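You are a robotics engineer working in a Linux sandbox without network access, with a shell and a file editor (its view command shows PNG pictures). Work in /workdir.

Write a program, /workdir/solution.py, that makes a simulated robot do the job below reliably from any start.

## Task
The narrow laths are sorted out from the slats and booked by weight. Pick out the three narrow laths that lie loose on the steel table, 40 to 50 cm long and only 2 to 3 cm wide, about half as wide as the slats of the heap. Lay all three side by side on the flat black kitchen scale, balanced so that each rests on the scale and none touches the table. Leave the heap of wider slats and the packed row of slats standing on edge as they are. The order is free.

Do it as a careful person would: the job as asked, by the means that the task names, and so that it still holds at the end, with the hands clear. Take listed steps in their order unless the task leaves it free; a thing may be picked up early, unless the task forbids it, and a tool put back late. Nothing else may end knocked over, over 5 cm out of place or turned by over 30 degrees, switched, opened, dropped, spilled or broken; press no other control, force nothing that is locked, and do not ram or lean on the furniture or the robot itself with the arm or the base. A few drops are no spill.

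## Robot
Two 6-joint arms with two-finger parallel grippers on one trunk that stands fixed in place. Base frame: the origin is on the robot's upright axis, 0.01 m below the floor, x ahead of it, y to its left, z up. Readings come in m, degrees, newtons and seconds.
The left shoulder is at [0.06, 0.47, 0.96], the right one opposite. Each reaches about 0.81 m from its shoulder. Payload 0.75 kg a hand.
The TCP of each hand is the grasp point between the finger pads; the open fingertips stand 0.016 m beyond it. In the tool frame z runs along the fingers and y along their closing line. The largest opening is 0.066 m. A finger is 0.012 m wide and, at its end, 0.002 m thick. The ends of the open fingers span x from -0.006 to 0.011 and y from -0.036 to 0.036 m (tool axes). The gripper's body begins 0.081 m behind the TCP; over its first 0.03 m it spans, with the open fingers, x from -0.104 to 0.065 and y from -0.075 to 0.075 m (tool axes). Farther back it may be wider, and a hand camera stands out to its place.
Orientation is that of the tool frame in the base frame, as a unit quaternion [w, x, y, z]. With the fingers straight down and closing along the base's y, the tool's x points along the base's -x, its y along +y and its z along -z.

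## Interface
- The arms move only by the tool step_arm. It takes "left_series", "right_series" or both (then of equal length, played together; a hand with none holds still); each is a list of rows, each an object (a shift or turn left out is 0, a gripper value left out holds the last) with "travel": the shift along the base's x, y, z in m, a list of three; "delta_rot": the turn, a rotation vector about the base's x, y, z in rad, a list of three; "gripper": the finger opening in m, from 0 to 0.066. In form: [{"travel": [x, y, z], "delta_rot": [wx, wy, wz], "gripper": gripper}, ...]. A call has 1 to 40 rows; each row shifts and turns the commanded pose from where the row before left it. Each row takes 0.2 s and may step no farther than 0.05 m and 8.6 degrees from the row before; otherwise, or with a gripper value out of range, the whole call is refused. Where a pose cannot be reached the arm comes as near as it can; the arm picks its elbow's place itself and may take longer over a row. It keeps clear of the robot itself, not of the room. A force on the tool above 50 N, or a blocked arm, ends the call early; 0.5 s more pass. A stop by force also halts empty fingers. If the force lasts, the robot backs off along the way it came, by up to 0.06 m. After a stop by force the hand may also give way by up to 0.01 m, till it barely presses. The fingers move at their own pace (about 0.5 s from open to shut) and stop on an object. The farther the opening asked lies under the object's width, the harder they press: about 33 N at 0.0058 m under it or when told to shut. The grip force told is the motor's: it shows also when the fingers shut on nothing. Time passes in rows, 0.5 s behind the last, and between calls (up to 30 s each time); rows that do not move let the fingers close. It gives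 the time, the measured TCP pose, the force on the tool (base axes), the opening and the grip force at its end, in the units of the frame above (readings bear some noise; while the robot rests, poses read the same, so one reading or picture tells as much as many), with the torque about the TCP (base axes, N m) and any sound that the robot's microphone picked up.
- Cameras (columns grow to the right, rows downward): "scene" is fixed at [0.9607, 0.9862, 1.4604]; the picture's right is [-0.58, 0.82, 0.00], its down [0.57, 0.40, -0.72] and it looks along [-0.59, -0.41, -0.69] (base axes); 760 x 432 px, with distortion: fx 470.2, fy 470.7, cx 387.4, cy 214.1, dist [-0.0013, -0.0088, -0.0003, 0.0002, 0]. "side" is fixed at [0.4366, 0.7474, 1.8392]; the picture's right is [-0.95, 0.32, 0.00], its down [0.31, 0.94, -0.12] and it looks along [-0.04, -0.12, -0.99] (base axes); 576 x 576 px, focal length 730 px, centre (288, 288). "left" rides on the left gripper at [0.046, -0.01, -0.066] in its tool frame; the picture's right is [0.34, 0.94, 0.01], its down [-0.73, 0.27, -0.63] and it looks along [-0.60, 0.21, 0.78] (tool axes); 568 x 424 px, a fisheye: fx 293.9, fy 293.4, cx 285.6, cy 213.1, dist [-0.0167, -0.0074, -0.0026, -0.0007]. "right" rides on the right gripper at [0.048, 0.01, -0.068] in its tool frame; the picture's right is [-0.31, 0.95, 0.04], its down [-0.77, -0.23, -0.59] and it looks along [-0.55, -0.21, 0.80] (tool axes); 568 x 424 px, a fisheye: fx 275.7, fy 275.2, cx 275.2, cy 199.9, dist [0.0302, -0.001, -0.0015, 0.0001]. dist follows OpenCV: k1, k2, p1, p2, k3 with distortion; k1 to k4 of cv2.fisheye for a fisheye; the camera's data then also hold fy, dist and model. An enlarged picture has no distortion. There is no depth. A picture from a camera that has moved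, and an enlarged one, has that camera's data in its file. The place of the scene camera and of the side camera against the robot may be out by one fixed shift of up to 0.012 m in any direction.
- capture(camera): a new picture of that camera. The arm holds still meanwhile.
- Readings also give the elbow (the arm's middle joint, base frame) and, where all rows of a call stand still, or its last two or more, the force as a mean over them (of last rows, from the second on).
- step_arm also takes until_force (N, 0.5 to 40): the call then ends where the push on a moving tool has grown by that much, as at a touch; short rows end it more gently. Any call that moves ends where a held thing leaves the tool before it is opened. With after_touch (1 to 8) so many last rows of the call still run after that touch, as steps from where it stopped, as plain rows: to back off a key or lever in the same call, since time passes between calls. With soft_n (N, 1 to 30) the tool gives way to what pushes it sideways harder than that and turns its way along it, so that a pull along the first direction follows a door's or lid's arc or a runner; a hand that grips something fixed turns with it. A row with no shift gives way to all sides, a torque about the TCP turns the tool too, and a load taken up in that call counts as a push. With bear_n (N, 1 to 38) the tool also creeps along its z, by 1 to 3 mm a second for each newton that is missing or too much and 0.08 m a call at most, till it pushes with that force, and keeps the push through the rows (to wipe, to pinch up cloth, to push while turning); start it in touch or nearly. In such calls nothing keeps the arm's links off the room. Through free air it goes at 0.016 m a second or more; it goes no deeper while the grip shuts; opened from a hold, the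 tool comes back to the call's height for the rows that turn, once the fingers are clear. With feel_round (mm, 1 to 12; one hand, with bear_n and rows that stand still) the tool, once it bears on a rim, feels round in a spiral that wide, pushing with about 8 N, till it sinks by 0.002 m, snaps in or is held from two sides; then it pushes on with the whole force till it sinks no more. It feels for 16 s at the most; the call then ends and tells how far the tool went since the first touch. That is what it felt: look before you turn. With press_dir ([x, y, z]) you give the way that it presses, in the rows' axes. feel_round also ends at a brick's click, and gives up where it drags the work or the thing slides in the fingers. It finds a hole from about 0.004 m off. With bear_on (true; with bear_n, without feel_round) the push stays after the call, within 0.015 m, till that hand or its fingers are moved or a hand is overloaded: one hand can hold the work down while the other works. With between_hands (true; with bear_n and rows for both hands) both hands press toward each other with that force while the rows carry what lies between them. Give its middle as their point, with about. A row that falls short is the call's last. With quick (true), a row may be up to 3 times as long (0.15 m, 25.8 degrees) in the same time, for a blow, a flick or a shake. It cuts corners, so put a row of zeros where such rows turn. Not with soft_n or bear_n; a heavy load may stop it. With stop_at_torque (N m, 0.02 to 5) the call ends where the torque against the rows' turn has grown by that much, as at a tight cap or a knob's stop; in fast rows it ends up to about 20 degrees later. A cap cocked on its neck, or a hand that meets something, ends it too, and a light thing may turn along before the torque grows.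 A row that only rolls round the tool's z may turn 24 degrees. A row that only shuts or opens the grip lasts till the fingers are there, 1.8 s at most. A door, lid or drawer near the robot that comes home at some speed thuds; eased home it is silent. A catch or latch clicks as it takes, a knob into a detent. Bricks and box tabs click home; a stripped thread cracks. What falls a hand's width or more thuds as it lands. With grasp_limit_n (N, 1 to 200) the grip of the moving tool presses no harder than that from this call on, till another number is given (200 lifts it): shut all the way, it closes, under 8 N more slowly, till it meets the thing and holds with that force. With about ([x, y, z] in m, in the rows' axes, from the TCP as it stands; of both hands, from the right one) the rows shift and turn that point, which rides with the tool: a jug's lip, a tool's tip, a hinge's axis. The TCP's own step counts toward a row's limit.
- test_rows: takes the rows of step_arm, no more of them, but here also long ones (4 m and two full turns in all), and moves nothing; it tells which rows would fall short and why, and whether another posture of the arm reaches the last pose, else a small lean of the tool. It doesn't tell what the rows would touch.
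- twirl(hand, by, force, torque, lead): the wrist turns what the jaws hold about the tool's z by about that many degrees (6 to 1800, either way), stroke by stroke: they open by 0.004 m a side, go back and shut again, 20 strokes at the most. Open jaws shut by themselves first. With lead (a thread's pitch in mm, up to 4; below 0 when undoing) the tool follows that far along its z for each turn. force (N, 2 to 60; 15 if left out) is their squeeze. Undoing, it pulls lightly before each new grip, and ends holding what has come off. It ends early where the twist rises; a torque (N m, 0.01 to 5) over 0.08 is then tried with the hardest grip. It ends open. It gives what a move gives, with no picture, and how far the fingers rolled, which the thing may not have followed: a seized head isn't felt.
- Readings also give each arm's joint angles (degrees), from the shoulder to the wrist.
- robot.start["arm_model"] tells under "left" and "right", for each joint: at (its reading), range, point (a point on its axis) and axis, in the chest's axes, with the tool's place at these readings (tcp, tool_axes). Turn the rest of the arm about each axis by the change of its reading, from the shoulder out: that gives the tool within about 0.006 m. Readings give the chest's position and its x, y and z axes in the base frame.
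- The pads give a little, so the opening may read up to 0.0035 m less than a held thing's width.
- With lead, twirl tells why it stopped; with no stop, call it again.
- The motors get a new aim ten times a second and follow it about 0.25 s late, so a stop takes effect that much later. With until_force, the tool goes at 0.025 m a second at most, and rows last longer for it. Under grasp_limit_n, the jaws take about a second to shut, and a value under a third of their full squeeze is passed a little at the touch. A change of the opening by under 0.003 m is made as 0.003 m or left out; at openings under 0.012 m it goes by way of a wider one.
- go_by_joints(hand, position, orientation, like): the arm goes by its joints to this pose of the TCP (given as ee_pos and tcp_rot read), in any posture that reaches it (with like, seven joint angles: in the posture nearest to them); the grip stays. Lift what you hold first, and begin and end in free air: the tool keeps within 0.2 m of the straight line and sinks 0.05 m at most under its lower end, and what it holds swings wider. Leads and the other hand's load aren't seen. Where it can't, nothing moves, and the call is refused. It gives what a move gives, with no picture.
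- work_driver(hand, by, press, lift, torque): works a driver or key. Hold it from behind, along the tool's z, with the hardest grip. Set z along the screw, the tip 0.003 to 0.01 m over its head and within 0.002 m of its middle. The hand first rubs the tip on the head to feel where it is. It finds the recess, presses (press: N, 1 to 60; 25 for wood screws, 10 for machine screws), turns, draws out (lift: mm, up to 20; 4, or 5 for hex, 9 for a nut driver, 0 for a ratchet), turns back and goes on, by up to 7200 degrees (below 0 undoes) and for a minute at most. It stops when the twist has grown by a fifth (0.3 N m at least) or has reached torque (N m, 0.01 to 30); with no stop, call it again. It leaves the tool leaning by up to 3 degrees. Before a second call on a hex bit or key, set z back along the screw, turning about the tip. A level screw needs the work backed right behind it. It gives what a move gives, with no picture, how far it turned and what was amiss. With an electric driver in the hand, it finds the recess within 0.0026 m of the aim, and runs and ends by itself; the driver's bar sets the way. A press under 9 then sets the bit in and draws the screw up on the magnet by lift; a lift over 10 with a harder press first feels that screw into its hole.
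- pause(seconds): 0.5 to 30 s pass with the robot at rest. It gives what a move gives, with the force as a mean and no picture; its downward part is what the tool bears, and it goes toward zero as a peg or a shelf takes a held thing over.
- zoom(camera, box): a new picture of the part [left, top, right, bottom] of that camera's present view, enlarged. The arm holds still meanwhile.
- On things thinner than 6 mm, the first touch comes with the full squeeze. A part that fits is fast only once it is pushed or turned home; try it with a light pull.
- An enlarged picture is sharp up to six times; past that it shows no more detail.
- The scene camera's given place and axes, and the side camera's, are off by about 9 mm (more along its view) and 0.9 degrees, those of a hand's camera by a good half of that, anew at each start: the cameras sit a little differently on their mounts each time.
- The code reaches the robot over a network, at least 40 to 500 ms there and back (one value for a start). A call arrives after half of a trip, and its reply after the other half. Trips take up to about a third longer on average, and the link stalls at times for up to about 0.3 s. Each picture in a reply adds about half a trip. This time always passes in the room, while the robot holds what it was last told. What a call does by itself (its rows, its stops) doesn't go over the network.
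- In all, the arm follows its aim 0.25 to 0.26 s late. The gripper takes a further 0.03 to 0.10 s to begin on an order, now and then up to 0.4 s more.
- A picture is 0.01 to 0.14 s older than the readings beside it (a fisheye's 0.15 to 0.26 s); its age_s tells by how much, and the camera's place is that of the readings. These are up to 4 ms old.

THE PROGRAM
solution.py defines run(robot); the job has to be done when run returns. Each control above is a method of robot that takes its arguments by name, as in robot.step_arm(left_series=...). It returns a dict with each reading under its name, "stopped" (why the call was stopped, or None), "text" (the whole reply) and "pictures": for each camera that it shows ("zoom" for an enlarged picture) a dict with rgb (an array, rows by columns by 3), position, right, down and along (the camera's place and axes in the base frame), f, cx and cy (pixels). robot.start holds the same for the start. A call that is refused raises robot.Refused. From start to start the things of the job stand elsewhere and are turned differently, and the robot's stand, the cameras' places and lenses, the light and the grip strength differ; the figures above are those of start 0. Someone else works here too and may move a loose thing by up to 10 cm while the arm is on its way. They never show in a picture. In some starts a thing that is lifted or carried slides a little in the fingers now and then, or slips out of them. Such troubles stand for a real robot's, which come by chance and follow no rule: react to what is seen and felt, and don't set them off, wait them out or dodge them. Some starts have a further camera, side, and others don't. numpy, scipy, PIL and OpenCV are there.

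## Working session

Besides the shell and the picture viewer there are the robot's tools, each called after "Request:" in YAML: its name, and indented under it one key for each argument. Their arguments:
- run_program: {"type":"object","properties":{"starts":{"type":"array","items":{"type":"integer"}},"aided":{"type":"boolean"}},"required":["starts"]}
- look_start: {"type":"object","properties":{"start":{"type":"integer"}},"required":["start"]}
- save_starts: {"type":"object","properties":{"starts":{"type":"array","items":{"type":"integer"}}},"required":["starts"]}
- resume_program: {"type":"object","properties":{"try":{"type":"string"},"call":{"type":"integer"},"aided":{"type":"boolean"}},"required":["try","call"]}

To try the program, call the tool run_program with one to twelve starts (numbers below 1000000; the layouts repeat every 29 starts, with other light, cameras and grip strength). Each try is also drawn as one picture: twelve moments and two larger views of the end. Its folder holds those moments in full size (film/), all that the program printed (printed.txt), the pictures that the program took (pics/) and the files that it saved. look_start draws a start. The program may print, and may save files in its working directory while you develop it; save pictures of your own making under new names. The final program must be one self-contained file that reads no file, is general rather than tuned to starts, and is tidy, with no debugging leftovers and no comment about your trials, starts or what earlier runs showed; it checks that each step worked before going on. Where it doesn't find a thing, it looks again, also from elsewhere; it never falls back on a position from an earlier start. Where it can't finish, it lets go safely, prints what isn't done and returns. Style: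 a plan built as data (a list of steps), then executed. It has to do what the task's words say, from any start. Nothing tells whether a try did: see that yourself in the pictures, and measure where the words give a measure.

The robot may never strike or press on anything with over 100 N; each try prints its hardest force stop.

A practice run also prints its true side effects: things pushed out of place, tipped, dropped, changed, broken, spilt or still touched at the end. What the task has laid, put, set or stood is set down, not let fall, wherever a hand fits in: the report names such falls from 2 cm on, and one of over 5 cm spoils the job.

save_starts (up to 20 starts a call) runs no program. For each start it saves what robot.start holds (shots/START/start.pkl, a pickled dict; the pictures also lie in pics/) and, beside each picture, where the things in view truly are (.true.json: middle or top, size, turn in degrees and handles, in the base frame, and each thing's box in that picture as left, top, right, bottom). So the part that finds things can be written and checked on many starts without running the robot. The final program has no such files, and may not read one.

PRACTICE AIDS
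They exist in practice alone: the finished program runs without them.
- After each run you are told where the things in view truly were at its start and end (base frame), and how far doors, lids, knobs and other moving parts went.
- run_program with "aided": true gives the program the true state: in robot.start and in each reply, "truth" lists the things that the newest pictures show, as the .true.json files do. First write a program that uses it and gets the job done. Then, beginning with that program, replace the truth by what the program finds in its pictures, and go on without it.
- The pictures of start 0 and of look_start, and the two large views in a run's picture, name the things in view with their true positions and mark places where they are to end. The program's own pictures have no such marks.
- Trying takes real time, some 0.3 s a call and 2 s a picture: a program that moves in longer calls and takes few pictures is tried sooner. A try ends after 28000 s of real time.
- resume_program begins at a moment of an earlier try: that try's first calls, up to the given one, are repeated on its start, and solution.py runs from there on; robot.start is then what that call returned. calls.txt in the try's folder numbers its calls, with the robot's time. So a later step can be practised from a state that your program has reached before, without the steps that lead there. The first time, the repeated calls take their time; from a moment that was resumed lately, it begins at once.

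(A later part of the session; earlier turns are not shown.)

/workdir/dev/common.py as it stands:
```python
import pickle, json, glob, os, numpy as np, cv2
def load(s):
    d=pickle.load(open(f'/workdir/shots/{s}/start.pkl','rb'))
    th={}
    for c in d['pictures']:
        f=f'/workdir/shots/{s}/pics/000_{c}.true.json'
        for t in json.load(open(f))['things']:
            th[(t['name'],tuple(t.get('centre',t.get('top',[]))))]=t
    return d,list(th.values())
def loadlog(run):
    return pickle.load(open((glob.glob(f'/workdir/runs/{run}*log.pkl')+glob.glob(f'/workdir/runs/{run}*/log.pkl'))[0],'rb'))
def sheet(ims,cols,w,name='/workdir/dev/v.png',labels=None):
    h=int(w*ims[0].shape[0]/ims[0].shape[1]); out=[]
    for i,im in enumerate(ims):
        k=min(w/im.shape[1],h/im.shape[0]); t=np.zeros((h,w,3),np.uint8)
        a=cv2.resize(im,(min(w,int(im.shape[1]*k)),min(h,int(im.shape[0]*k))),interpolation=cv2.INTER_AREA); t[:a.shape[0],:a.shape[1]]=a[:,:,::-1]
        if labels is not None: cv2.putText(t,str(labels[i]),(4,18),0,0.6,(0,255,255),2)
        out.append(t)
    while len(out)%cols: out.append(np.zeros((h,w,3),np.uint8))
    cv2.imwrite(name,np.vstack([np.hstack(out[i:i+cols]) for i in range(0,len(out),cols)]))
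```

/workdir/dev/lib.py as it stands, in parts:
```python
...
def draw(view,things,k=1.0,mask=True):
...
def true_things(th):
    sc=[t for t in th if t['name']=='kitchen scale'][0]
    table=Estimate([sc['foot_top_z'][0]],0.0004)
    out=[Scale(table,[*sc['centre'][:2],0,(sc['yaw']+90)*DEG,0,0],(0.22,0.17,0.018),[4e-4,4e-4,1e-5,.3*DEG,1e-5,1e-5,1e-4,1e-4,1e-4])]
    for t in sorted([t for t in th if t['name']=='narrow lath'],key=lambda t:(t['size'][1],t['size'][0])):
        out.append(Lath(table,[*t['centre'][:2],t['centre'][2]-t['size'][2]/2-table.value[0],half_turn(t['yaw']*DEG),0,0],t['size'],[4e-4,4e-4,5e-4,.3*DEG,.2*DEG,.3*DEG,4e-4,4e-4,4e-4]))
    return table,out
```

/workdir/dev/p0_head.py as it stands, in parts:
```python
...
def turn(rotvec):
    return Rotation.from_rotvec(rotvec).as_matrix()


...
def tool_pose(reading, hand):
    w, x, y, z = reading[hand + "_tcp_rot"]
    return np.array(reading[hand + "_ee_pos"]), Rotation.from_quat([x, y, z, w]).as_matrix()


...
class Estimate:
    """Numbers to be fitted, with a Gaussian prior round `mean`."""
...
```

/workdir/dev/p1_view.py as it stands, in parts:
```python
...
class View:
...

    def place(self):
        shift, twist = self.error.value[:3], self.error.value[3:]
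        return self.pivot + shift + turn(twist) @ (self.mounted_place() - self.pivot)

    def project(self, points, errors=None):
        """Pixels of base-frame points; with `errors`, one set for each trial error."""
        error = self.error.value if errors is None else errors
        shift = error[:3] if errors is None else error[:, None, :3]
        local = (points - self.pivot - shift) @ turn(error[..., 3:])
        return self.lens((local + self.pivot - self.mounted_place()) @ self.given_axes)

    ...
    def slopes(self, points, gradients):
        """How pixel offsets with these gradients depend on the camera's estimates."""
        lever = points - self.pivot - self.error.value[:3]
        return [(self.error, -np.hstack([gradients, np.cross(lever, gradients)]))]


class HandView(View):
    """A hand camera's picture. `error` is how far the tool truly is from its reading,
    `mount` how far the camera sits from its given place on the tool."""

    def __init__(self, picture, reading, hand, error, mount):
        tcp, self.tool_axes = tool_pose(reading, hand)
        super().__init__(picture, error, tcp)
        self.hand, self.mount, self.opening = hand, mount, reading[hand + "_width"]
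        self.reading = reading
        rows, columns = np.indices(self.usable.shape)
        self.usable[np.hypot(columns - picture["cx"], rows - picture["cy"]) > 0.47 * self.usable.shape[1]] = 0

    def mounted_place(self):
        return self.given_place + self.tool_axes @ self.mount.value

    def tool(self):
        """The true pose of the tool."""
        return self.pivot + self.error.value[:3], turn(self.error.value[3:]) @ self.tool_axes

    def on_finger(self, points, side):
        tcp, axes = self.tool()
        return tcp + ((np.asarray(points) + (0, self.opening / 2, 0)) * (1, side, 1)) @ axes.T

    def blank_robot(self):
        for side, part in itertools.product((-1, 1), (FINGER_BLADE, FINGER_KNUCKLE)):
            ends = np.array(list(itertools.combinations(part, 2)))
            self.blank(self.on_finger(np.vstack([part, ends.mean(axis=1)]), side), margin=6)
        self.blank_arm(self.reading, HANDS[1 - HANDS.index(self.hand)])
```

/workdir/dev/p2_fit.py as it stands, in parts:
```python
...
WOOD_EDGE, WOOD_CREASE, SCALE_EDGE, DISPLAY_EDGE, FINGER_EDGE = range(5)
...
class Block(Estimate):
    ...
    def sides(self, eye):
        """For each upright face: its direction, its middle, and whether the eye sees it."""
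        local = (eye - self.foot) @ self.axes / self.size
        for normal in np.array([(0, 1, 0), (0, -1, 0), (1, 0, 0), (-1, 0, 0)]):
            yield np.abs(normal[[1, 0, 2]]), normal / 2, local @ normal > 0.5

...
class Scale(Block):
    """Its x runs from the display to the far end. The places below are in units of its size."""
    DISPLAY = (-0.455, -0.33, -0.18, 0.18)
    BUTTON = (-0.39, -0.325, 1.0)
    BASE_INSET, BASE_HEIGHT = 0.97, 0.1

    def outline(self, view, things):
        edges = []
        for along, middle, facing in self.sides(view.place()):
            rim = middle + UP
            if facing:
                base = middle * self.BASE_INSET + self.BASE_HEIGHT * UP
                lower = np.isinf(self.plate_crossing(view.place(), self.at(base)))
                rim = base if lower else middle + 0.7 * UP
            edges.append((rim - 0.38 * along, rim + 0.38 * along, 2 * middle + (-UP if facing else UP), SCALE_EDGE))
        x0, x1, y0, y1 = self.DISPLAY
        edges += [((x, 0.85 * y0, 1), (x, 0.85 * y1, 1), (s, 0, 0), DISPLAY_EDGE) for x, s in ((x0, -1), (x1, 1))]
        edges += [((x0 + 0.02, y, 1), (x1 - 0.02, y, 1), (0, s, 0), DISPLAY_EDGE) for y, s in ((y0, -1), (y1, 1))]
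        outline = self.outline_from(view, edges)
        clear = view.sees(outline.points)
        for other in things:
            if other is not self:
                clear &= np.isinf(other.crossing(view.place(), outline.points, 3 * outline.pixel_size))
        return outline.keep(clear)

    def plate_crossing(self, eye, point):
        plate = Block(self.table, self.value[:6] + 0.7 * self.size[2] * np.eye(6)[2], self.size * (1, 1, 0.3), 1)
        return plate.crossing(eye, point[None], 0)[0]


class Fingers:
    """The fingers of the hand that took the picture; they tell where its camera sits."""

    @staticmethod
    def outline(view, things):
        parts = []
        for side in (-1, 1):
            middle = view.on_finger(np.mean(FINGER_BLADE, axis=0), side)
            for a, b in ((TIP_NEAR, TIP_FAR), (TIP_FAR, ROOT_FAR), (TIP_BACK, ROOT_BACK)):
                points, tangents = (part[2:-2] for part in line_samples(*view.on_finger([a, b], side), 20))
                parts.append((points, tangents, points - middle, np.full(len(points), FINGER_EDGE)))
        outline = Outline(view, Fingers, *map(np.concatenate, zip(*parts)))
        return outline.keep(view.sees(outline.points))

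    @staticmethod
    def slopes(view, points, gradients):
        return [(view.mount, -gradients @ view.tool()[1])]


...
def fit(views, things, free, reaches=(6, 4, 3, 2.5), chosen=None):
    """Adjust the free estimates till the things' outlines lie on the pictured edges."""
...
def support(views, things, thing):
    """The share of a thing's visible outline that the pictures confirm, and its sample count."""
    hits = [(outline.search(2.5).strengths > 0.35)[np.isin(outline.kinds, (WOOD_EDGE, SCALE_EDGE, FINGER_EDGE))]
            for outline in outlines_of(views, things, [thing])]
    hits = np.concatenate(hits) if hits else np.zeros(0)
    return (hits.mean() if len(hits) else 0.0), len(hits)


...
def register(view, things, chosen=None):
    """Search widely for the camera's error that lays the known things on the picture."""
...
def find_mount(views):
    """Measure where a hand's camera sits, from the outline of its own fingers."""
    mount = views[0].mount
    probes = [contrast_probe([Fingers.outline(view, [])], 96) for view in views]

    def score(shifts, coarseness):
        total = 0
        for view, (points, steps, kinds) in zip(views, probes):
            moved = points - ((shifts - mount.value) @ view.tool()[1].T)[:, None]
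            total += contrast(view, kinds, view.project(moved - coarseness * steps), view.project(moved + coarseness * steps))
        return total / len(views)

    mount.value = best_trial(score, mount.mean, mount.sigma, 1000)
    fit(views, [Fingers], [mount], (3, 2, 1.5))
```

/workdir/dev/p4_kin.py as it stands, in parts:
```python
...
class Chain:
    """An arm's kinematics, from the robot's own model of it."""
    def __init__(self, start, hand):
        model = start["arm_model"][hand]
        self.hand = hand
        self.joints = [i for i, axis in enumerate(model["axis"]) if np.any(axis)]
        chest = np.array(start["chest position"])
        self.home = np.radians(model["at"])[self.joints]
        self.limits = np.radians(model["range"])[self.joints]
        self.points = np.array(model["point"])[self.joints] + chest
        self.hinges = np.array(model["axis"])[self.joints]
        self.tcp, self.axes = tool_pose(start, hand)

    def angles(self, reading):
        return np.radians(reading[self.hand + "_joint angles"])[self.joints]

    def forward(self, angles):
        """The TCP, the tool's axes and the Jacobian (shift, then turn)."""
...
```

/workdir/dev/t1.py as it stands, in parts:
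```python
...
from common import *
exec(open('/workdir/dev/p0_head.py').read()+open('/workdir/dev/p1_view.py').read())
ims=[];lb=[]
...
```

View /workdir/dev/v.png

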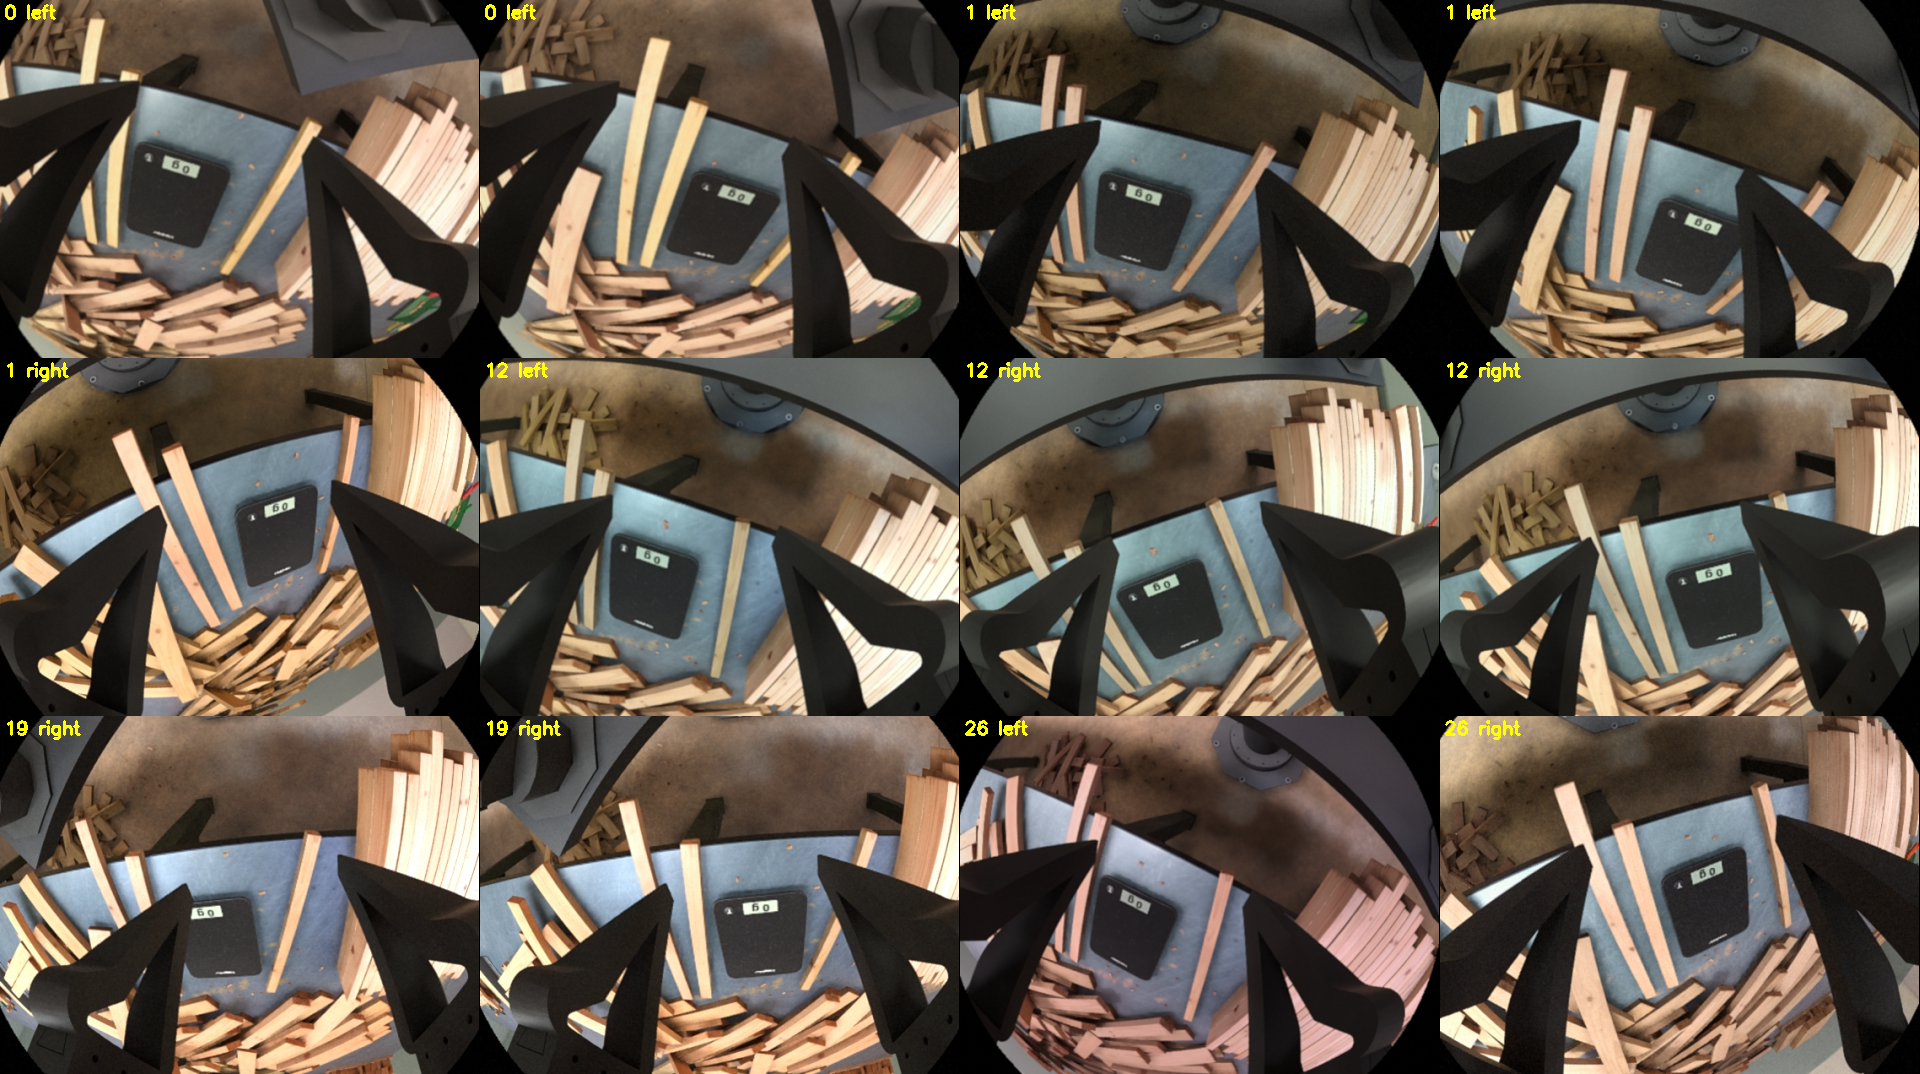

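```bash
cd /workdir/dev; python - <<'E'
s=open('p2_fit.py').read()
a=s.index("    DISPLAY = (-0.455"); b=s.index("        x0, x1, y0, y1 = self.DISPLAY")
s=s[:a]+'''    DISPLAY = (-0.447, -0.335, -0.176, 0.176)
    BUTTON = (-0.39, -0.325, 1.0)
    PLATE_UNDERSIDE = 0.58

    def outline(self, view, things):
        edges = []
        for along, middle, facing in self.sides(view.place()):
            rim = middle + (self.PLATE_UNDERSIDE if facing else 1) * UP
            edges.append((rim - 0.38 * along, rim + 0.38 * along, 2 * middle + (-UP if facing else UP), SCALE_EDGE))
'''+s[b:]
a=s.index("\n    def plate_crossing"); b=s.index("\n\nclass Fingers")
s=s[:a]+s[b:]
open('p2_fit.py','w').write(s)
E
cat > t7.py <<'E'
from lib import *
ims=[];lab=[];OUT={}
for s in (0,1,12,19,26):
    L=loadlog(f'005_start{s}/'); start=L[0][1]; table,things=true_things(L[0][3])
    for h in HANDS:
        mount=Estimate(np.zeros(3),0.005); ch=Chain(start,h)
        vs=[(t,HandView(p[h],r,h,Estimate(np.zeros(6),[.012]*3+[3*DEG]*3),mount)) for t,r,p,_ in L if h in p and t!='start']
        if not vs: continue
        find_mount([v for t,v in vs]); print(s,h,'mount',mount.value)
        rows=[]
        for t,v in vs:
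            v.blank_robot(); register(v,things); fit([v],things,[v.error],(8,5,3,2.5))
            sup=[support([v],things,x) for x in things]
            q=ch.angles(v.reading); J=ch.forward(q)[2]
            print('  ',t,(v.error.value[:3]*1000).round(1),(v.error.value[3:]/DEG).round(1),'dq',(np.linalg.solve(J,v.error.value)/DEG).round(1),'q',(q/DEG).round(),[(round(a,2),b) for a,b in sup])
            rows.append((q,J,v.error.value.copy(),t))
            if s in(1,) : ims.append(draw(v,things));lab.append(f'{s} {h} {t}')
        OUT[s,h]=rows
pickle.dump(OUT,open('err.pkl','wb'))
sheet(ims,4,480,labels=lab)
E
python t7.py | sed 's/np.float64//g'
```

```text
0 left mount [-0.0032  0.0028  0.0017]
   view [-0.6  1.1  1.5] [-0.9 -0.1  0.7] dq [-1.3  0.1 -0.3  0.9  0.4 -0.5] q [-20. -28. 112.   2. 100.  30.] [((1.0), 48), ((0.96), 55), ((0.53), 36), ((0.81), 32)]
   view [ 1.4 -2.2 -2.4] [0.1 0.8 1.3] dq [ 0.3  0.8 -0.3  0.1  0.2  1.7] q [  5. -11.  99.   3.  95.  55.] [((1.0), 46), ((1.0), 21), ((1.0), 63), ((0.91), 80)]
   hover [-7.5  9.3  1.4] [-7.1 -6.7  2. ] dq [ -6.8   1.5  -2.6  13.5   3.5 -12.4] q [-56.  12. 112.   2.  48. -10.] [((1.0), 14), ((1.0), 90), (0.0, 0), (0.0, 0)]
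   hover [-0.1  1.3  3.2] [1.1 0.9 2.3] dq [ 1.6 -1.4  0.5 -2.3 -2.7  4.9] q [-71.  -6. 143.  52.  28. -64.] [((0.67), 9), ((0.99), 80), (0.0, 0), (0.0, 0)]
   hover [ 1.7  2.5 -0. ] [-0.4 -0.4  2.4] dq [-0.3  0.3 -0.5  0.3  0.   1.9] q [-17.  25.  92.  -5.  57.  35.] [((0.9), 59), ((0.91), 11), ((0.99), 96), ((0.98), 54)]
   hover [-0.7  2.4  0. ] [-0.4 -0.1  3.2] dq [ 0.4  0.2 -0.4 -2.5  1.4  5.6] q [ -7.   5. 129. -36.  19.  76.] [((0.98), 54), (0.0, 0), ((0.99), 81), ((0.95), 40)]
   hover [ 0.6  2.2 -0.2] [-0.4 -0.3  2. ] dq [-0.3  0.1 -0.2  0.2 -0.   1.6] q [-8. 29. 85. -6. 60. 45.] [((0.58), 31), ((0.5), 4), ((1.0), 92), ((1.0), 98)]
   hover [ 6.4 13.5 -1.3] [-0.5 -0.3  2.7] dq [-1.9  1.3 -1.5  0.3  0.2  0.7] q [  5.  10. 120. -43.  28.  94.] [((0.76), 17), (0.0, 0), ((0.97), 63), ((0.96), 81)]
   hover [2.8 4.9 0.5] [-1.1 -0.3  2.1] dq [-0.8  1.  -1.7  1.1  1.   0.8] q [-32.  18. 100.  -3.  55.  18.] [((0.73), 56), ((1.0), 38), ((1.0), 24), ((0.83), 6)]
   hover [0.3 3.4 1.6] [-0.9 -0.4  3.2] dq [ 0.1  0.1 -0.6 -3.6  0.6  6.8] q [-29.  -5. 137.   1.  16.  22.] [((0.81), 64), ((0.96), 28), ((0.97), 29), ((0.95), 20)]
1 left mount [0.0001 0.0025 0.0027]
   view [-4.4  1.3 -0.6] [-3.3  2.3  0.3] dq [-1.7 -1.4  2.   3.8 -1.5 -1.3] q [48.  5. 83.  2. 96. 44.] [((1.0), 46), ((1.0), 53), ((0.93), 30), ((0.97), 31)]
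   view [-1.8  2.2  2.2] [-2.9  2.5  0.2] dq [-1.7 -1.3  1.9  3.8 -1.2 -1.3] q [54. 15. 70. 10. 91. 50.] [((1.0), 40), ((1.0), 23), ((0.81), 63), ((0.76), 75)]
   hover [-7.8 -0.1  2.8] [-0.2 -0.3  2.5] dq [ 0.4 -1.7  2.5 -0.4 -1.   3.1] q [20. 33. 82. -2. 57. 11.] [((0.25), 20), ((1.0), 97), (0.0, 0), (0.0, 0)]
   hover [ 7.1 14.2  2.5] [-6.4  1.3  4.1] dq [ -4.7  -0.1   0.5  25.1   1.1 -21.7] q [ 19.  12. 124.  26.  14. -12.] [((0.39), 28), ((0.99), 84), (0.0, 0), ((0.93), 14)]
   hover [ 8.6 11.6 -0.7] [-1.8  4.   2. ] dq [-2.6 -0.6 -0.   6.8 -0.  -4.2] q [ 57.  39.  76. -29.  42.  79.] [((0.61), 46), ((0.83), 6), ((0.97), 88), ((0.98), 61)]
   hover [17.   8.6 -0.2] [-1.3  3.9  2. ] dq [-2.9  1.  -3.1  6.2  1.7 -4. ] q [ 60.  49.  58. -26.  50.  75.] [((0.93), 14), (0.0, 0), ((0.98), 80), ((1.0), 90)]
   hover [ 3.6  8.4 -0.1] [-2.   1.4  3.1] dq [-1.3 -0.3  0.4  2.4 -0.2  0.7] q [ 40.  22.  99. -20.  27.  55.] [((0.75), 76), ((0.96), 49), ((0.98), 40), ((1.0), 24)]
1 right mount [ 0.001  -0.0025  0.0092]
   view [  1.7   9.  -11.5] [-3.5 -6.1 -0.7] dq [ 3.3  1.7 -1.5 -8.2 -1.1  3.4] q [59. 22. 64. 14. 75. 61.] [((1.0), 43), ((0.97), 37), ((1.0), 63), ((0.88), 60)]
   hover [-3.  14.6  4.2] [-2.6 -5.   2.8] dq [ 2.5  1.5 -2.2 -7.   1.1  2.3] q [ 58.  42.  71. -29.  44.  78.] [((0.78), 40), ((1.0), 14), ((0.97), 74), ((0.98), 52)]
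   hover [-2.5 14.2  5.4] [-2.4 -4.   3.8] dq [ 2.1  0.9 -1.5 -5.6  0.6  0.8] q [ 54.  31.  88. -31.  36.  80.] [((0.43), 28), ((1.0), 13), ((1.0), 59), ((1.0), 71)]
12 left mount [-0.0006 -0.0016 -0.0015]
   view [ 0.1  2.8 -0.4] [-0.8 -0.1  1.9] dq [-0.2 -1.3  2.2  0.1 -1.8  1.4] q [57. 16. 68. 10. 87. 58.] [((1.0), 46), ((1.0), 57), ((0.83), 24), ((0.71), 28)]
   hover [11.5  1.4  2. ] [-0.7 -0.   1.3] dq [-1.1  0.9 -2.   0.9  0.5 -0.6] q [ 48.  31.  90. -33.  38.  84.] [((1.0), 27), ((1.0), 87), (0.0, 0), (0.0, 0)]
12 right mount [ 0.0012 -0.0016  0.0002]
   view [-1.4  5.4  1.2] [ 1.  -0.6  0.1] dq [ 0.5  0.  -0.1  0.  -1.2  0.1] q [58. 19. 64. 14. 83. 56.] [((1.0), 45), ((0.74), 53), ((0.59), 27), ((0.74), 34)]
   view [-2.3  5.7 -0.1] [ 1.1 -0.5  0.4] dq [ 0.5 -0.1  0.2  0.2 -1.3 -0. ] q [56. 18. 66.  7. 96. 55.] [((0.98), 41), ((1.0), 5), ((0.84), 57), ((0.8), 64)]
   hover [9.4 0.  1.8] [ 1.4 -0.   0.1] dq [-1.   1.1 -2.5  1.4  0.4 -1.4] q [34. 45. 58. -5. 71. 40.] [((0.97), 30), (0.0, 0), ((1.0), 99), ((1.0), 96)]
   hover [-4.5  1.5  3.3] [ 0.4 -0.2  0. ] dq [ 0.5 -0.8  0.7 -0.3 -0.1  0.9] q [ 44.  21. 105. -33.  28.  77.] [((0.98), 60), ((0.93), 30), ((1.0), 89), ((0.99), 76)]
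   hover [-1.9  0.1  3.1] [ 1.7 -0.6  0. ] dq [-0.3 -1.4  1.9  1.3 -1.9 -0.8] q [30. 33. 81. -5. 60. 33.] [((0.89), 19), (0.0, 0), ((0.97), 63), ((1.0), 105)]
   hover [-3.7  0.7  4.7] [ 0.5 -0.2 -0. ] dq [ 0.3 -1.1  0.7  0.2  0.   0.3] q [ 38.  12. 121. -34.  19.  72.] [((0.95), 39), ((0.96), 23), ((0.97), 64), ((0.99), 94)]
   hover [-2.   1.8  1.4] [ 0.4 -0.6  0.1] dq [ 0.4 -0.4  0.7 -0.8 -0.7  1. ] q [ 52.  36.  77. -24.  42.  69.] [((1.0), 77), ((0.96), 51), ((1.0), 41), ((0.88), 24)]
19 right mount [ 0.0015 -0.005  -0.0032]
   view [ 3.   4.  -0.7] [-1.4 -2.3  4.9] dq [ 1.4  0.4 -0.5 -2.6 -0.8 -3.9] q [ 33.  16.  66.   4. 100.  70.] [((1.0), 27), ((0.97), 58), ((1.0), 20), ((0.97), 38)]
   view [ 4.2  2.2 -0.2] [-1.5 -2.   5. ] dq [ 1.6  0.3 -0.5 -2.4 -0.8 -3.6] q [24. -7. 95.  4. 95. 61.] [((1.0), 45), ((1.0), 35), ((0.98), 57), ((0.83), 47)]
   hover [7.  5.1 4.4] [-5.5  2.7  5.4] dq [ 0.7  2.5 -5.2 -0.2  4.8 -8.4] q [ 29.  36.  78. -35.  54. 101.] [((0.74), 27), ((1.0), 78), (0.0, 0), ((0.0), 5)]
   hover [ 5.8 -3.9  1. ] [-2.5 -0.4  6.1] dq [ 0.4  0.3 -0.4 -2.3 -1.1 -4.4] q [-11.  16. 105.  -6.  52.  37.] [((0.93), 27), (0.0, 0), ((1.0), 94), ((0.94), 87)]
   hover [0.7 5.2 3.3] [-3.6 -0.1  5.9] dq [ 1.3 -0.7  0.7 -4.9 -0.3 -1. ] q [  2.  -2. 139. -45.  19.  89.] [((0.73), 51), ((1.0), 18), ((1.0), 81), ((0.94), 65)]
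   hover [10.5 -5.8  2.2] [-3.7  0.8  6.3] dq [ 1.4  1.3 -2.1 -4.3  0.3 -2.4] q [-19.   6. 120.  -4.  46.  23.] [((1.0), 17), (0.0, 0), ((1.0), 62), ((0.97), 97)]
   hover [-0.4  3.9  4.9] [-4.1 -0.2  5.7] dq [ 1.5 -1.6  0.9 -7.  -0.3  1.4] q [-13. -15. 153. -19.  11.  47.] [((0.27), 15), ((1.0), 10), ((0.99), 73), ((0.99), 81)]
   hover [ 3.  -0.2  1.6] [-2.6 -1.1  5.8] dq [ 0.8 -0.4  0.6 -2.5 -1.6 -4. ] q [ 2. 28. 83. -6. 63. 41.] [((0.86), 71), ((1.0), 36), ((1.0), 62), ((1.0), 51)]
   hover [0.3 6.  4.1] [-4.1 -0.7  5.6] dq [ 1.4 -0.5  0.6 -4.4 -0.4 -1.6] q [ 13.   7. 120. -35.  27.  81.] [((0.97), 79), ((1.0), 53), ((0.98), 54), ((1.0), 41)]
26 left mount [ 0.0011  0.0033 -0.0009]
   view [0.3 0.1 6.2] [-1.9  2.8  0.9] dq [-1.5  0.2 -1.2  3.4  1.3  0.1] q [50. 14. 70. 10. 87. 59.] [((1.0), 43), ((1.0), 55), ((0.83), 36), ((0.84), 31)]
   hover [ 8.7 10.8 -0.6] [-2.6  2.1  2.4] dq [-2.7 -0.1 -0.7  5.2 -0.7 -3.2] q [ 42.  27.  96. -36.  39.  91.] [((0.96), 27), ((1.0), 88), ((1.0), 2), (0.0, 0)]
26 right mount [-0.0054 -0.0057  0.0097]
   view [-0.2  4.7  6.4] [ 2.   0.5 -1.9] dq [-0.2 -0.4 -0.1  1.7 -1.   1.7] q [40. 15. 70. 19. 89. 31.] [((1.0), 46), ((0.97), 35), ((1.0), 62), ((0.99), 71)]
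   hover [ 1.1 -0.7  4.5] [ 2.9  0.2 -2. ] dq [-0.5 -0.9  1.2  1.5 -1.9  1.4] q [ 42.  37.  78. -14.  35.  47.] [((0.91), 35), ((0.91), 11), ((1.0), 76), ((0.96), 72)]
   hover [ 0.8 -1.7  5.8] [ 2.7 -0.1 -2.2] dq [-0.5 -1.1  1.1  1.2 -1.7  1.6] q [ 37.  25.  96. -12.  26.  43.] [((0.56), 27), ((0.75), 8), ((1.0), 56), ((0.99), 70)]
```

View /workdir/dev/v.png

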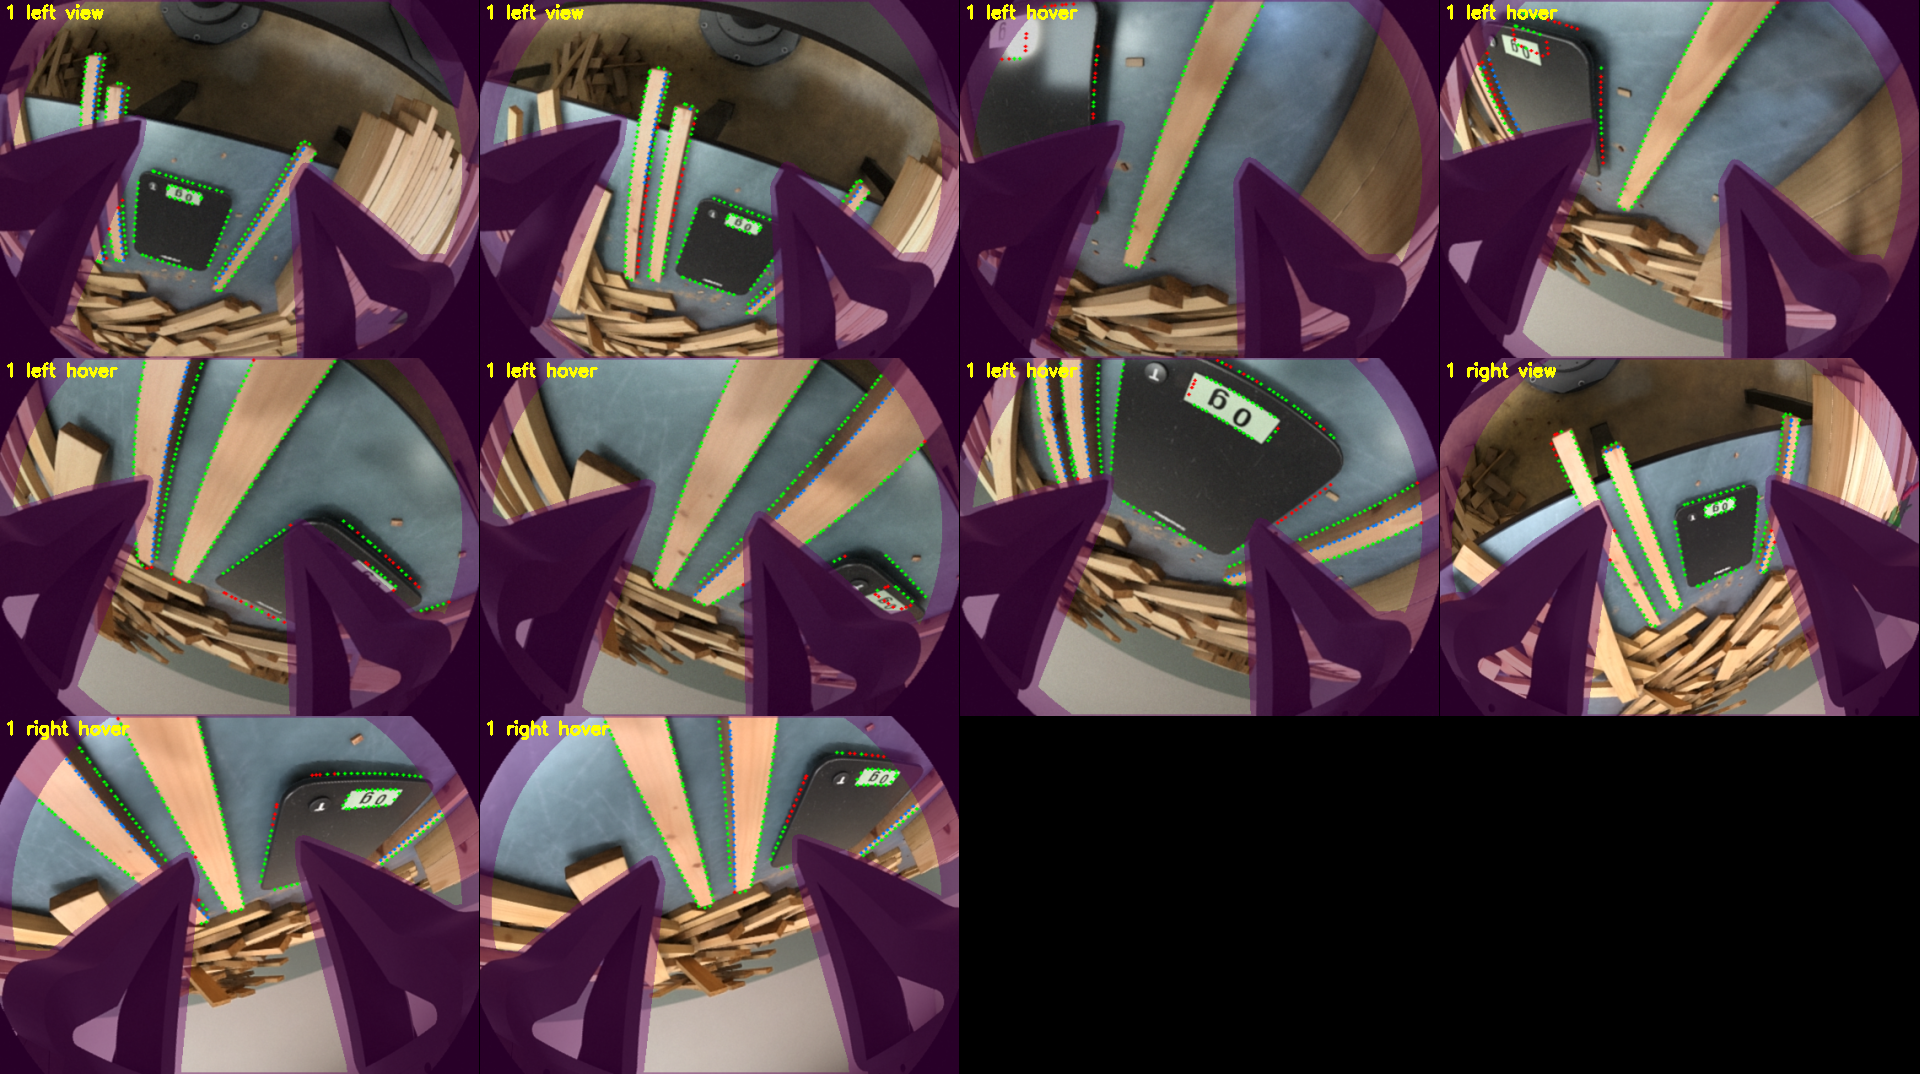

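```bash
cd /workdir/dev; python - <<'E'
s=open('p1_view.py').read()
s=s.replace('''    def place(self):
        shift, twist = self.error.value[:3], self.error.value[3:]
        return self.pivot + shift + turn(twist) @ (self.mounted_place() - self.pivot)
''','''    def known_error(self):
        return np.zeros(6)

    def whole_error(self):
        return self.known_error() + self.error.value

    def place(self):
        error = self.whole_error()
        return self.pivot + error[:3] + turn(error[3:]) @ (self.mounted_place() - self.pivot)
''')
s=s.replace("error = self.error.value if errors is None else errors","error = self.known_error() + (self.error.value if errors is None else errors)")
s=s.replace("lever = points - self.pivot - self.error.value[:3]","lever = points - self.pivot - self.whole_error()[:3]")
a=s.index("class HandView"); b=s.index("    def on_finger")
s=s[:a]+'''class HandView(View):
    """A hand camera's picture. The arm's joint offsets explain most of how far the tool
    truly is from its reading; `error` is the rest."""

    def __init__(self, picture, reading, arm):
        tcp, self.tool_axes = tool_pose(reading, arm.hand)
        super().__init__(picture, Estimate(np.zeros(6), [0.002] * 3 + [0.6 * DEG] * 3), tcp)
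        self.arm, self.reading, self.opening = arm, reading, reading[arm.hand + "_width"]
        self.jacobian = arm.forward(arm.angles(reading))[2]
        rows, columns = np.indices(self.usable.shape)
        self.usable[np.hypot(columns - picture["cx"], rows - picture["cy"]) > 0.47 * self.usable.shape[1]] = 0

    def mounted_place(self):
        return self.given_place + self.tool_axes @ self.arm.mount.value

    def known_error(self):
        return self.jacobian @ self.arm.offsets.value

    def tool(self):
        """The true pose of the tool."""
        error = self.whole_error()
        return self.pivot + error[:3], turn(error[3:]) @ self.tool_axes

    def slopes(self, points, gradients):
        (_, slope), = super().slopes(points, gradients)
        return [(self.error, slope), (self.arm.offsets, slope @ self.jacobian)]

'''+s[b:]
s=s.replace("HANDS[1 - HANDS.index(self.hand)]","HANDS[1 - HANDS.index(self.arm.hand)]")
open('p1_view.py','w').write(s)
s=open('p2_fit.py').read()
s=s.replace("[(view.mount, -gradients","[(view.arm.mount, -gradients").replace("mount = views[0].mount","mount = views[0].arm.mount")
open('p2_fit.py','w').write(s)
s=open('p4_kin.py').read()
s=s.replace('''        self.tcp, self.axes = tool_pose(start, hand)
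''','''        self.tcp, self.axes = tool_pose(start, hand)
        self.offsets = Estimate(np.zeros(6), np.array([1.5, 1.0, 1.2, 3.0, 2.0, 3.0]) * DEG)
        self.mount = Estimate(np.zeros(3), 0.005)
''')
open('p4_kin.py','w').write(s)
E
cat > t8.py <<'E'
from lib import *
ims=[];lab=[]
E_=pickle.load(open('err.pkl','rb'))
for s in (0,1,12,19,26):
    L=loadlog(f'005_start{s}/'); start=L[0][1]; table,things=true_things(L[0][3])
    for h in HANDS:
        ch=Chain(start,h)
        vs=[(t,HandView(p[h],r,ch)) for t,r,p,_ in L if h in p and t!='start']
        if not vs: continue
        find_mount([v for t,v in vs])
        q,J,e,_=E_[s,h][0]; ch.offsets.value=np.linalg.solve(J,e)
        for t,v in vs: v.blank_robot()
        V=[v for t,v in vs if t=='view']
        fit(V,things,[ch.offsets]+[v.error for v in V]); print(s,h,'dq from views',(ch.offsets.value/DEG).round(1))
        V=[v for t,v in vs]
        for t,v in vs:
            fit([v],things,[v.error],(10,8,5,3,2.5)); v.first=v.error.value.copy()
        fit(V,things,[ch.offsets]+[v.error for v in V]); print(s,h,'dq all',(ch.offsets.value/DEG).round(1))
        for t,v in vs:
            sup=[support([v],things,x) for x in things]
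            print('  ',t,(v.first[:3]*1000).round(1),(v.first[3:]/DEG).round(1),'|',(v.error.value[:3]*1000).round(1),(v.error.value[3:]/DEG).round(1),[(round(a,2),b) for a,b in sup])
            if s in(1,) : ims.append(draw(v,things));lab.append(f'{s} {h} {t}')
sheet(ims[2:],4,480,labels=lab[2:])
E
python t8.py | sed 's/np.float64//g'
```

```text
0 left dq from views [-0.4  0.4 -0.4  0.6  0.5  0.6]
0 left dq all [-0.6  0.2 -0.4  0.9  0.2  1.1]
   view [0.  0.5 0.6] [-0.1 -0.2 -0.2] | [-0.5  0.7  0.1] [ 0.   0.2 -0.9] [((1.0), 48), ((0.96), 55), ((0.53), 36), ((0.78), 32)]
   view [ 0.  -0.2 -0.2] [0.1 0.3 0.2] | [-0.4  0.3 -0.7] [ 0.4  0.6 -0.4] [((0.96), 46), ((0.95), 21), ((1.0), 63), ((0.9), 80)]
   hover [ 0.9 -0.1 -0.1] [ 0.8 -0.1  0.6] | [ 0.8 -0.5 -0.8] [ 0.2  0.  -0.2] [((0.79), 14), ((1.0), 93), (0.0, 0), (0.0, 0)]
   hover [-1.8  1.9  2.2] [ 0.3 -0.1  1.2] | [-0.8  0.8  1. ] [0.1 0.  0.2] [((0.3), 10), ((1.0), 79), (0.0, 0), (0.0, 0)]
   hover [2.1 0.8 1.2] [ 0.2 -0.6  1. ] | [ 1.6 -0.  -0.2] [ 0.4 -0.1  0.2] [((0.92), 59), ((0.91), 11), ((0.99), 96), ((0.98), 54)]
   hover [-0.6 -0.7  1. ] [ 0.2 -0.2  1.6] | [-0.9 -1.2 -0.2] [0.6 0.2 0.9] [((1.0), 53), (0.0, 0), ((0.99), 80), ((0.97), 39)]
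   hover [1.  0.4 1.1] [ 0.3 -0.5  0.7] | [ 0.4 -0.2 -0.2] [ 0.4 -0.1 -0.1] [((0.58), 31), ((0.5), 4), ((1.0), 92), ((1.0), 99)]
   hover [-2.6 -0.7  0.6] [-0.  -0.4  1.2] | [-3.1 -0.5 -0.2] [ 0.2 -0.3  0.5] [((0.88), 17), (0.0, 0), ((0.98), 63), ((0.99), 81)]
   hover [2.1 1.9 1.3] [ 0.1 -0.6  0.4] | [1.7 1.2 0.1] [ 0.  -0.1 -0.1] [((0.72), 58), ((1.0), 38), ((0.96), 24), ((0.6), 5)]
   hover [0.4 1.7 2.3] [ 0.  -0.4  1.6] | [0.3 0.3 0.9] [0.2 0.2 0.9] [((0.83), 63), ((0.96), 27), ((0.96), 28), ((0.95), 20)]
1 left dq from views [-1.3 -0.5  0.7  3.5 -0.5 -0.8]
1 left dq all [-1.8 -0.6  0.7  4.2 -0.3 -1.1]
   view [-0.5  0.3 -0.1] [-0.3 -0.1  0. ] | [-0.4  0.2 -1.2] [ 0.  -0.5 -0.2] [((1.0), 46), ((0.98), 53), ((0.97), 30), ((0.97), 30)]
   view [ 0.   0.6 -0.5] [-0.1  0.  -0. ] | [-0.1  0.8 -1.3] [ 0.1 -0.3 -0.1] [((1.0), 40), ((1.0), 23), ((0.83), 63), ((0.76), 75)]
   hover [0.2 0.6 0.7] [ 0.1 -0.2  0.6] | [ 0.1 -0.8 -0. ] [-0.1 -0.1  0.2] [((0.07), 15), ((1.0), 100), (0.0, 0), (0.0, 0)]
   hover [1.8 1.8 1.8] [-0.5 -0.1  0.8] | [ 0.4 -0.6  0.7] [-0.1 -0.   0.2] [((0.48), 27), ((1.0), 83), (0.0, 0), ((0.91), 11)]
   hover [1.7 4.6 1.2] [-0.1  1.2  0.2] | [0.6 1.9 0.6] [-0.   0.9 -0.4] [((0.51), 47), ((0.83), 6), ((0.97), 87), ((0.98), 61)]
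   hover [0.7 3.  1.4] [0.3 1.  0.5] | [-0.3  0.8  1. ] [0.1 0.7 0.1] [((0.29), 14), (0.0, 0), ((0.99), 79), ((1.0), 91)]
   hover [2.4 1.1 0.3] [ 0.2 -0.2  0.7] | [ 0.5 -1.4 -0.4] [ 0.3 -0.4  0.1] [((0.78), 77), ((0.94), 50), ((1.0), 40), ((0.95), 22)]
1 right dq from views [ 2.7  1.  -0.1 -7.2 -2.   2.3]
1 right dq all [ 2.3  1.1 -1.2 -7.  -0.3  2.2]
   view [-0.4  1.2 -0.3] [-0.3 -0.4 -0.3] | [ 0.1  4.1 -2.2] [ 0.  -0.6 -0.2] [((1.0), 43), ((0.97), 38), ((1.0), 63), ((0.93), 61)]
   hover [ 0.7 -3.1  4.5] [-1.1  0.1 -1.6] | [0.  0.5 1. ] [-0.6  0.1 -0.5] [((0.78), 40), ((1.0), 14), ((0.97), 74), ((0.98), 53)]
   hover [ 3.7 -4.4  5.4] [-1.   0.3 -1.4] | [-0.3 -1.1  2.1] [-0.4  0.3 -0.2] [((0.43), 28), ((1.0), 13), ((1.0), 59), ((1.0), 70)]
12 left dq from views [-0.1 -0.4  0.3 -0.  -0.4  1.6]
12 left dq all [-0.4  0.2 -0.7  0.   0.2  1.2]
   view [-0.4  0.5 -0.3] [-0.2 -0.1  0.1] | [-2.2  0.7 -0.3] [-0.2  0.1  0.3] [((1.0), 46), ((1.0), 57), ((0.76), 25), ((0.75), 28)]
   hover [0.5 0.2 0.2] [-0.3 -0.2  0. ] | [ 2.5 -0.3 -0.9] [ 0.  -0.3 -0.2] [((1.0), 27), ((0.99), 87), (0.0, 0), (0.0, 0)]
12 right dq from views [ 0.5  0.  -0.1  0.2 -1.1 -0. ]
12 right dq all [-0.  -0.6  0.7  0.6 -1.  -0.4]
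   view [ 0.4 -0.1  0. ] [-0.  -0.2 -0.1] | [-0.1  1.6 -0.7] [ 0.3 -0.4  0. ] [((1.0), 45), ((0.72), 53), ((0.59), 27), ((0.74), 34)]
   view [-0.6  0.2 -0.1] [0.1 0.1 0.1] | [-0.7  2.2 -1.2] [ 0.4 -0.3  0.2] [((0.98), 41), ((1.0), 5), ((0.86), 57), ((0.81), 64)]
   hover [ 0.7 -5.3  1.8] [ 0.   0.2 -0.3] | [ 1.2 -0.9 -0.1] [ 0.  -0.  -0.1] [((0.97), 29), (0.0, 0), ((1.0), 100), ((0.99), 97)]
   hover [-2.6 -5.6  2. ] [-0.6  0.1 -0.8] | [-2.1  0.1  1.1] [-0.5 -0.1 -0.4] [((1.0), 59), ((0.93), 30), ((1.0), 89), ((0.99), 77)]
   hover [-1.  -5.4  2.8] [ 0.3  0.4 -0.5] | [-0.7 -1.4  1. ] [ 0.4  0.  -0.2] [((0.95), 19), (0.0, 0), ((0.97), 62), ((1.0), 106)]
   hover [-1.7 -6.2  3.1] [-0.5  0.2 -0.8] | [-0.9 -0.6  2.6] [-0.4  0.  -0.3] [((0.97), 39), ((0.96), 23), ((0.98), 66), ((1.0), 93)]
   hover [ 0.7 -5.   0. ] [-0.7 -0.2 -0.7] | [-0.2  0.  -1.4] [-0.5 -0.5 -0.3] [((1.0), 77), ((0.98), 50), ((0.98), 43), ((0.96), 23)]
19 right dq from views [ 1.4  0.2 -0.3 -2.4 -0.9 -3.8]
19 right dq all [ 0.8 -0.4  0.3 -2.1 -0.9 -4.3]
   view [ 0.4 -0.3 -0. ] [-0.2 -0.1  0.1] | [ 0.3  2.2 -0.1] [-0.1 -0.3  0.3] [((1.0), 27), ((0.97), 58), ((1.0), 20), ((0.97), 39)]
   view [-0.2  0.7 -0. ] [ 0.  -0.   0.1] | [ 0.7  2.1 -0.4] [ 0.  -0.2  0.3] [((1.0), 45), ((1.0), 35), ((0.93), 57), ((0.94), 47)]
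   hover [-2.2 -5.4  1. ] [-0.6  0.3 -0.7] | [-1.3  0.  -0.8] [-0.5  0.2 -0.4] [((0.21), 24), ((1.0), 78), (0.0, 0), ((1.0), 3)]
   hover [-2.4 -3.7  0.1] [-0.5  0.  -0.3] | [ 0.6 -0.7 -0.8] [-0.3 -0.2 -0. ] [((0.93), 27), (0.0, 0), ((1.0), 94), ((0.95), 87)]
   hover [-5.3 -3.8  1. ] [-0.6 -0.1 -0.9] | [-1.6 -0.3  0.6] [-0.6 -0.2 -0.5] [((0.75), 52), ((1.0), 18), ((1.0), 81), ((0.95), 64)]
   hover [-3.1 -2.6  1.8] [-0.3 -0.  -0.4] | [-0.8  0.3  0.9] [-0.2 -0.2 -0. ] [((0.2), 15), (0.0, 0), ((0.97), 64), ((0.99), 98)]
   hover [-5.5 -2.3  2.3] [-0.6 -0.2 -0.8] | [-2.1  0.1  2.6] [-0.5 -0.3 -0.4] [((0.27), 15), ((1.0), 10), ((0.99), 73), ((0.99), 81)]
   hover [-1.9 -4.7  0.8] [-0.1 -0.3 -0.2] | [ 0.6 -0.5 -1.2] [-0.2 -0.3  0. ] [((0.86), 71), ((1.0), 36), ((1.0), 63), ((1.0), 51)]
   hover [-3.8 -4.2  1.2] [-0.7 -0.1 -0.8] | [-0.7  0.1  0.4] [-0.7 -0.2 -0.4] [((0.9), 78), ((1.0), 52), ((1.0), 54), ((1.0), 41)]
26 left dq from views [-1.3 -0.2 -0.4  3.1  0.6  0.2]
26 left dq all [-1.4 -0.3 -0.1  3.1  0.2 -0.3]
   view [0.4 0.1 0.3] [-0.   0.2 -0.1] | [-0.1  0.3  0.4] [0.  0.5 0.2] [((1.0), 43), ((1.0), 55), ((0.86), 36), ((0.84), 31)]
   hover [-0.3  1.   0.1] [-0.2  0.1 -0.9] | [ 0.6  0.3 -0.1] [-0.2  0.  -0.5] [((0.96), 26), ((0.98), 89), ((1.0), 3), (0.0, 0)]
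26 right dq from views [-0.2 -0.3 -0.4  1.6 -0.8  1.7]
26 right dq all [-0.5 -0.8  0.6  1.9 -1.3  1.1]
   view [-0.   0.1  0.1] [ 0.1  0.  -0.1] | [-0.3  1.1  0.3] [ 0.  -0.1 -0.1] [((1.0), 46), ((0.94), 36), ((1.0), 62), ((0.99), 71)]
   hover [-0.9 -4.5 -1.6] [-0.  -0.1  0.1] | [-0.6 -0.6 -0.7] [ 0.1 -0.2 -0. ] [((0.91), 35), ((1.0), 10), ((1.0), 76), ((0.99), 71)]
   hover [-1.  -4.9 -0.3] [-0.2 -0.3  0.1] | [-0.5 -1.   0.7] [-0.  -0.3  0. ] [((0.59), 27), ((1.0), 6), ((1.0), 56), ((1.0), 69)]
```

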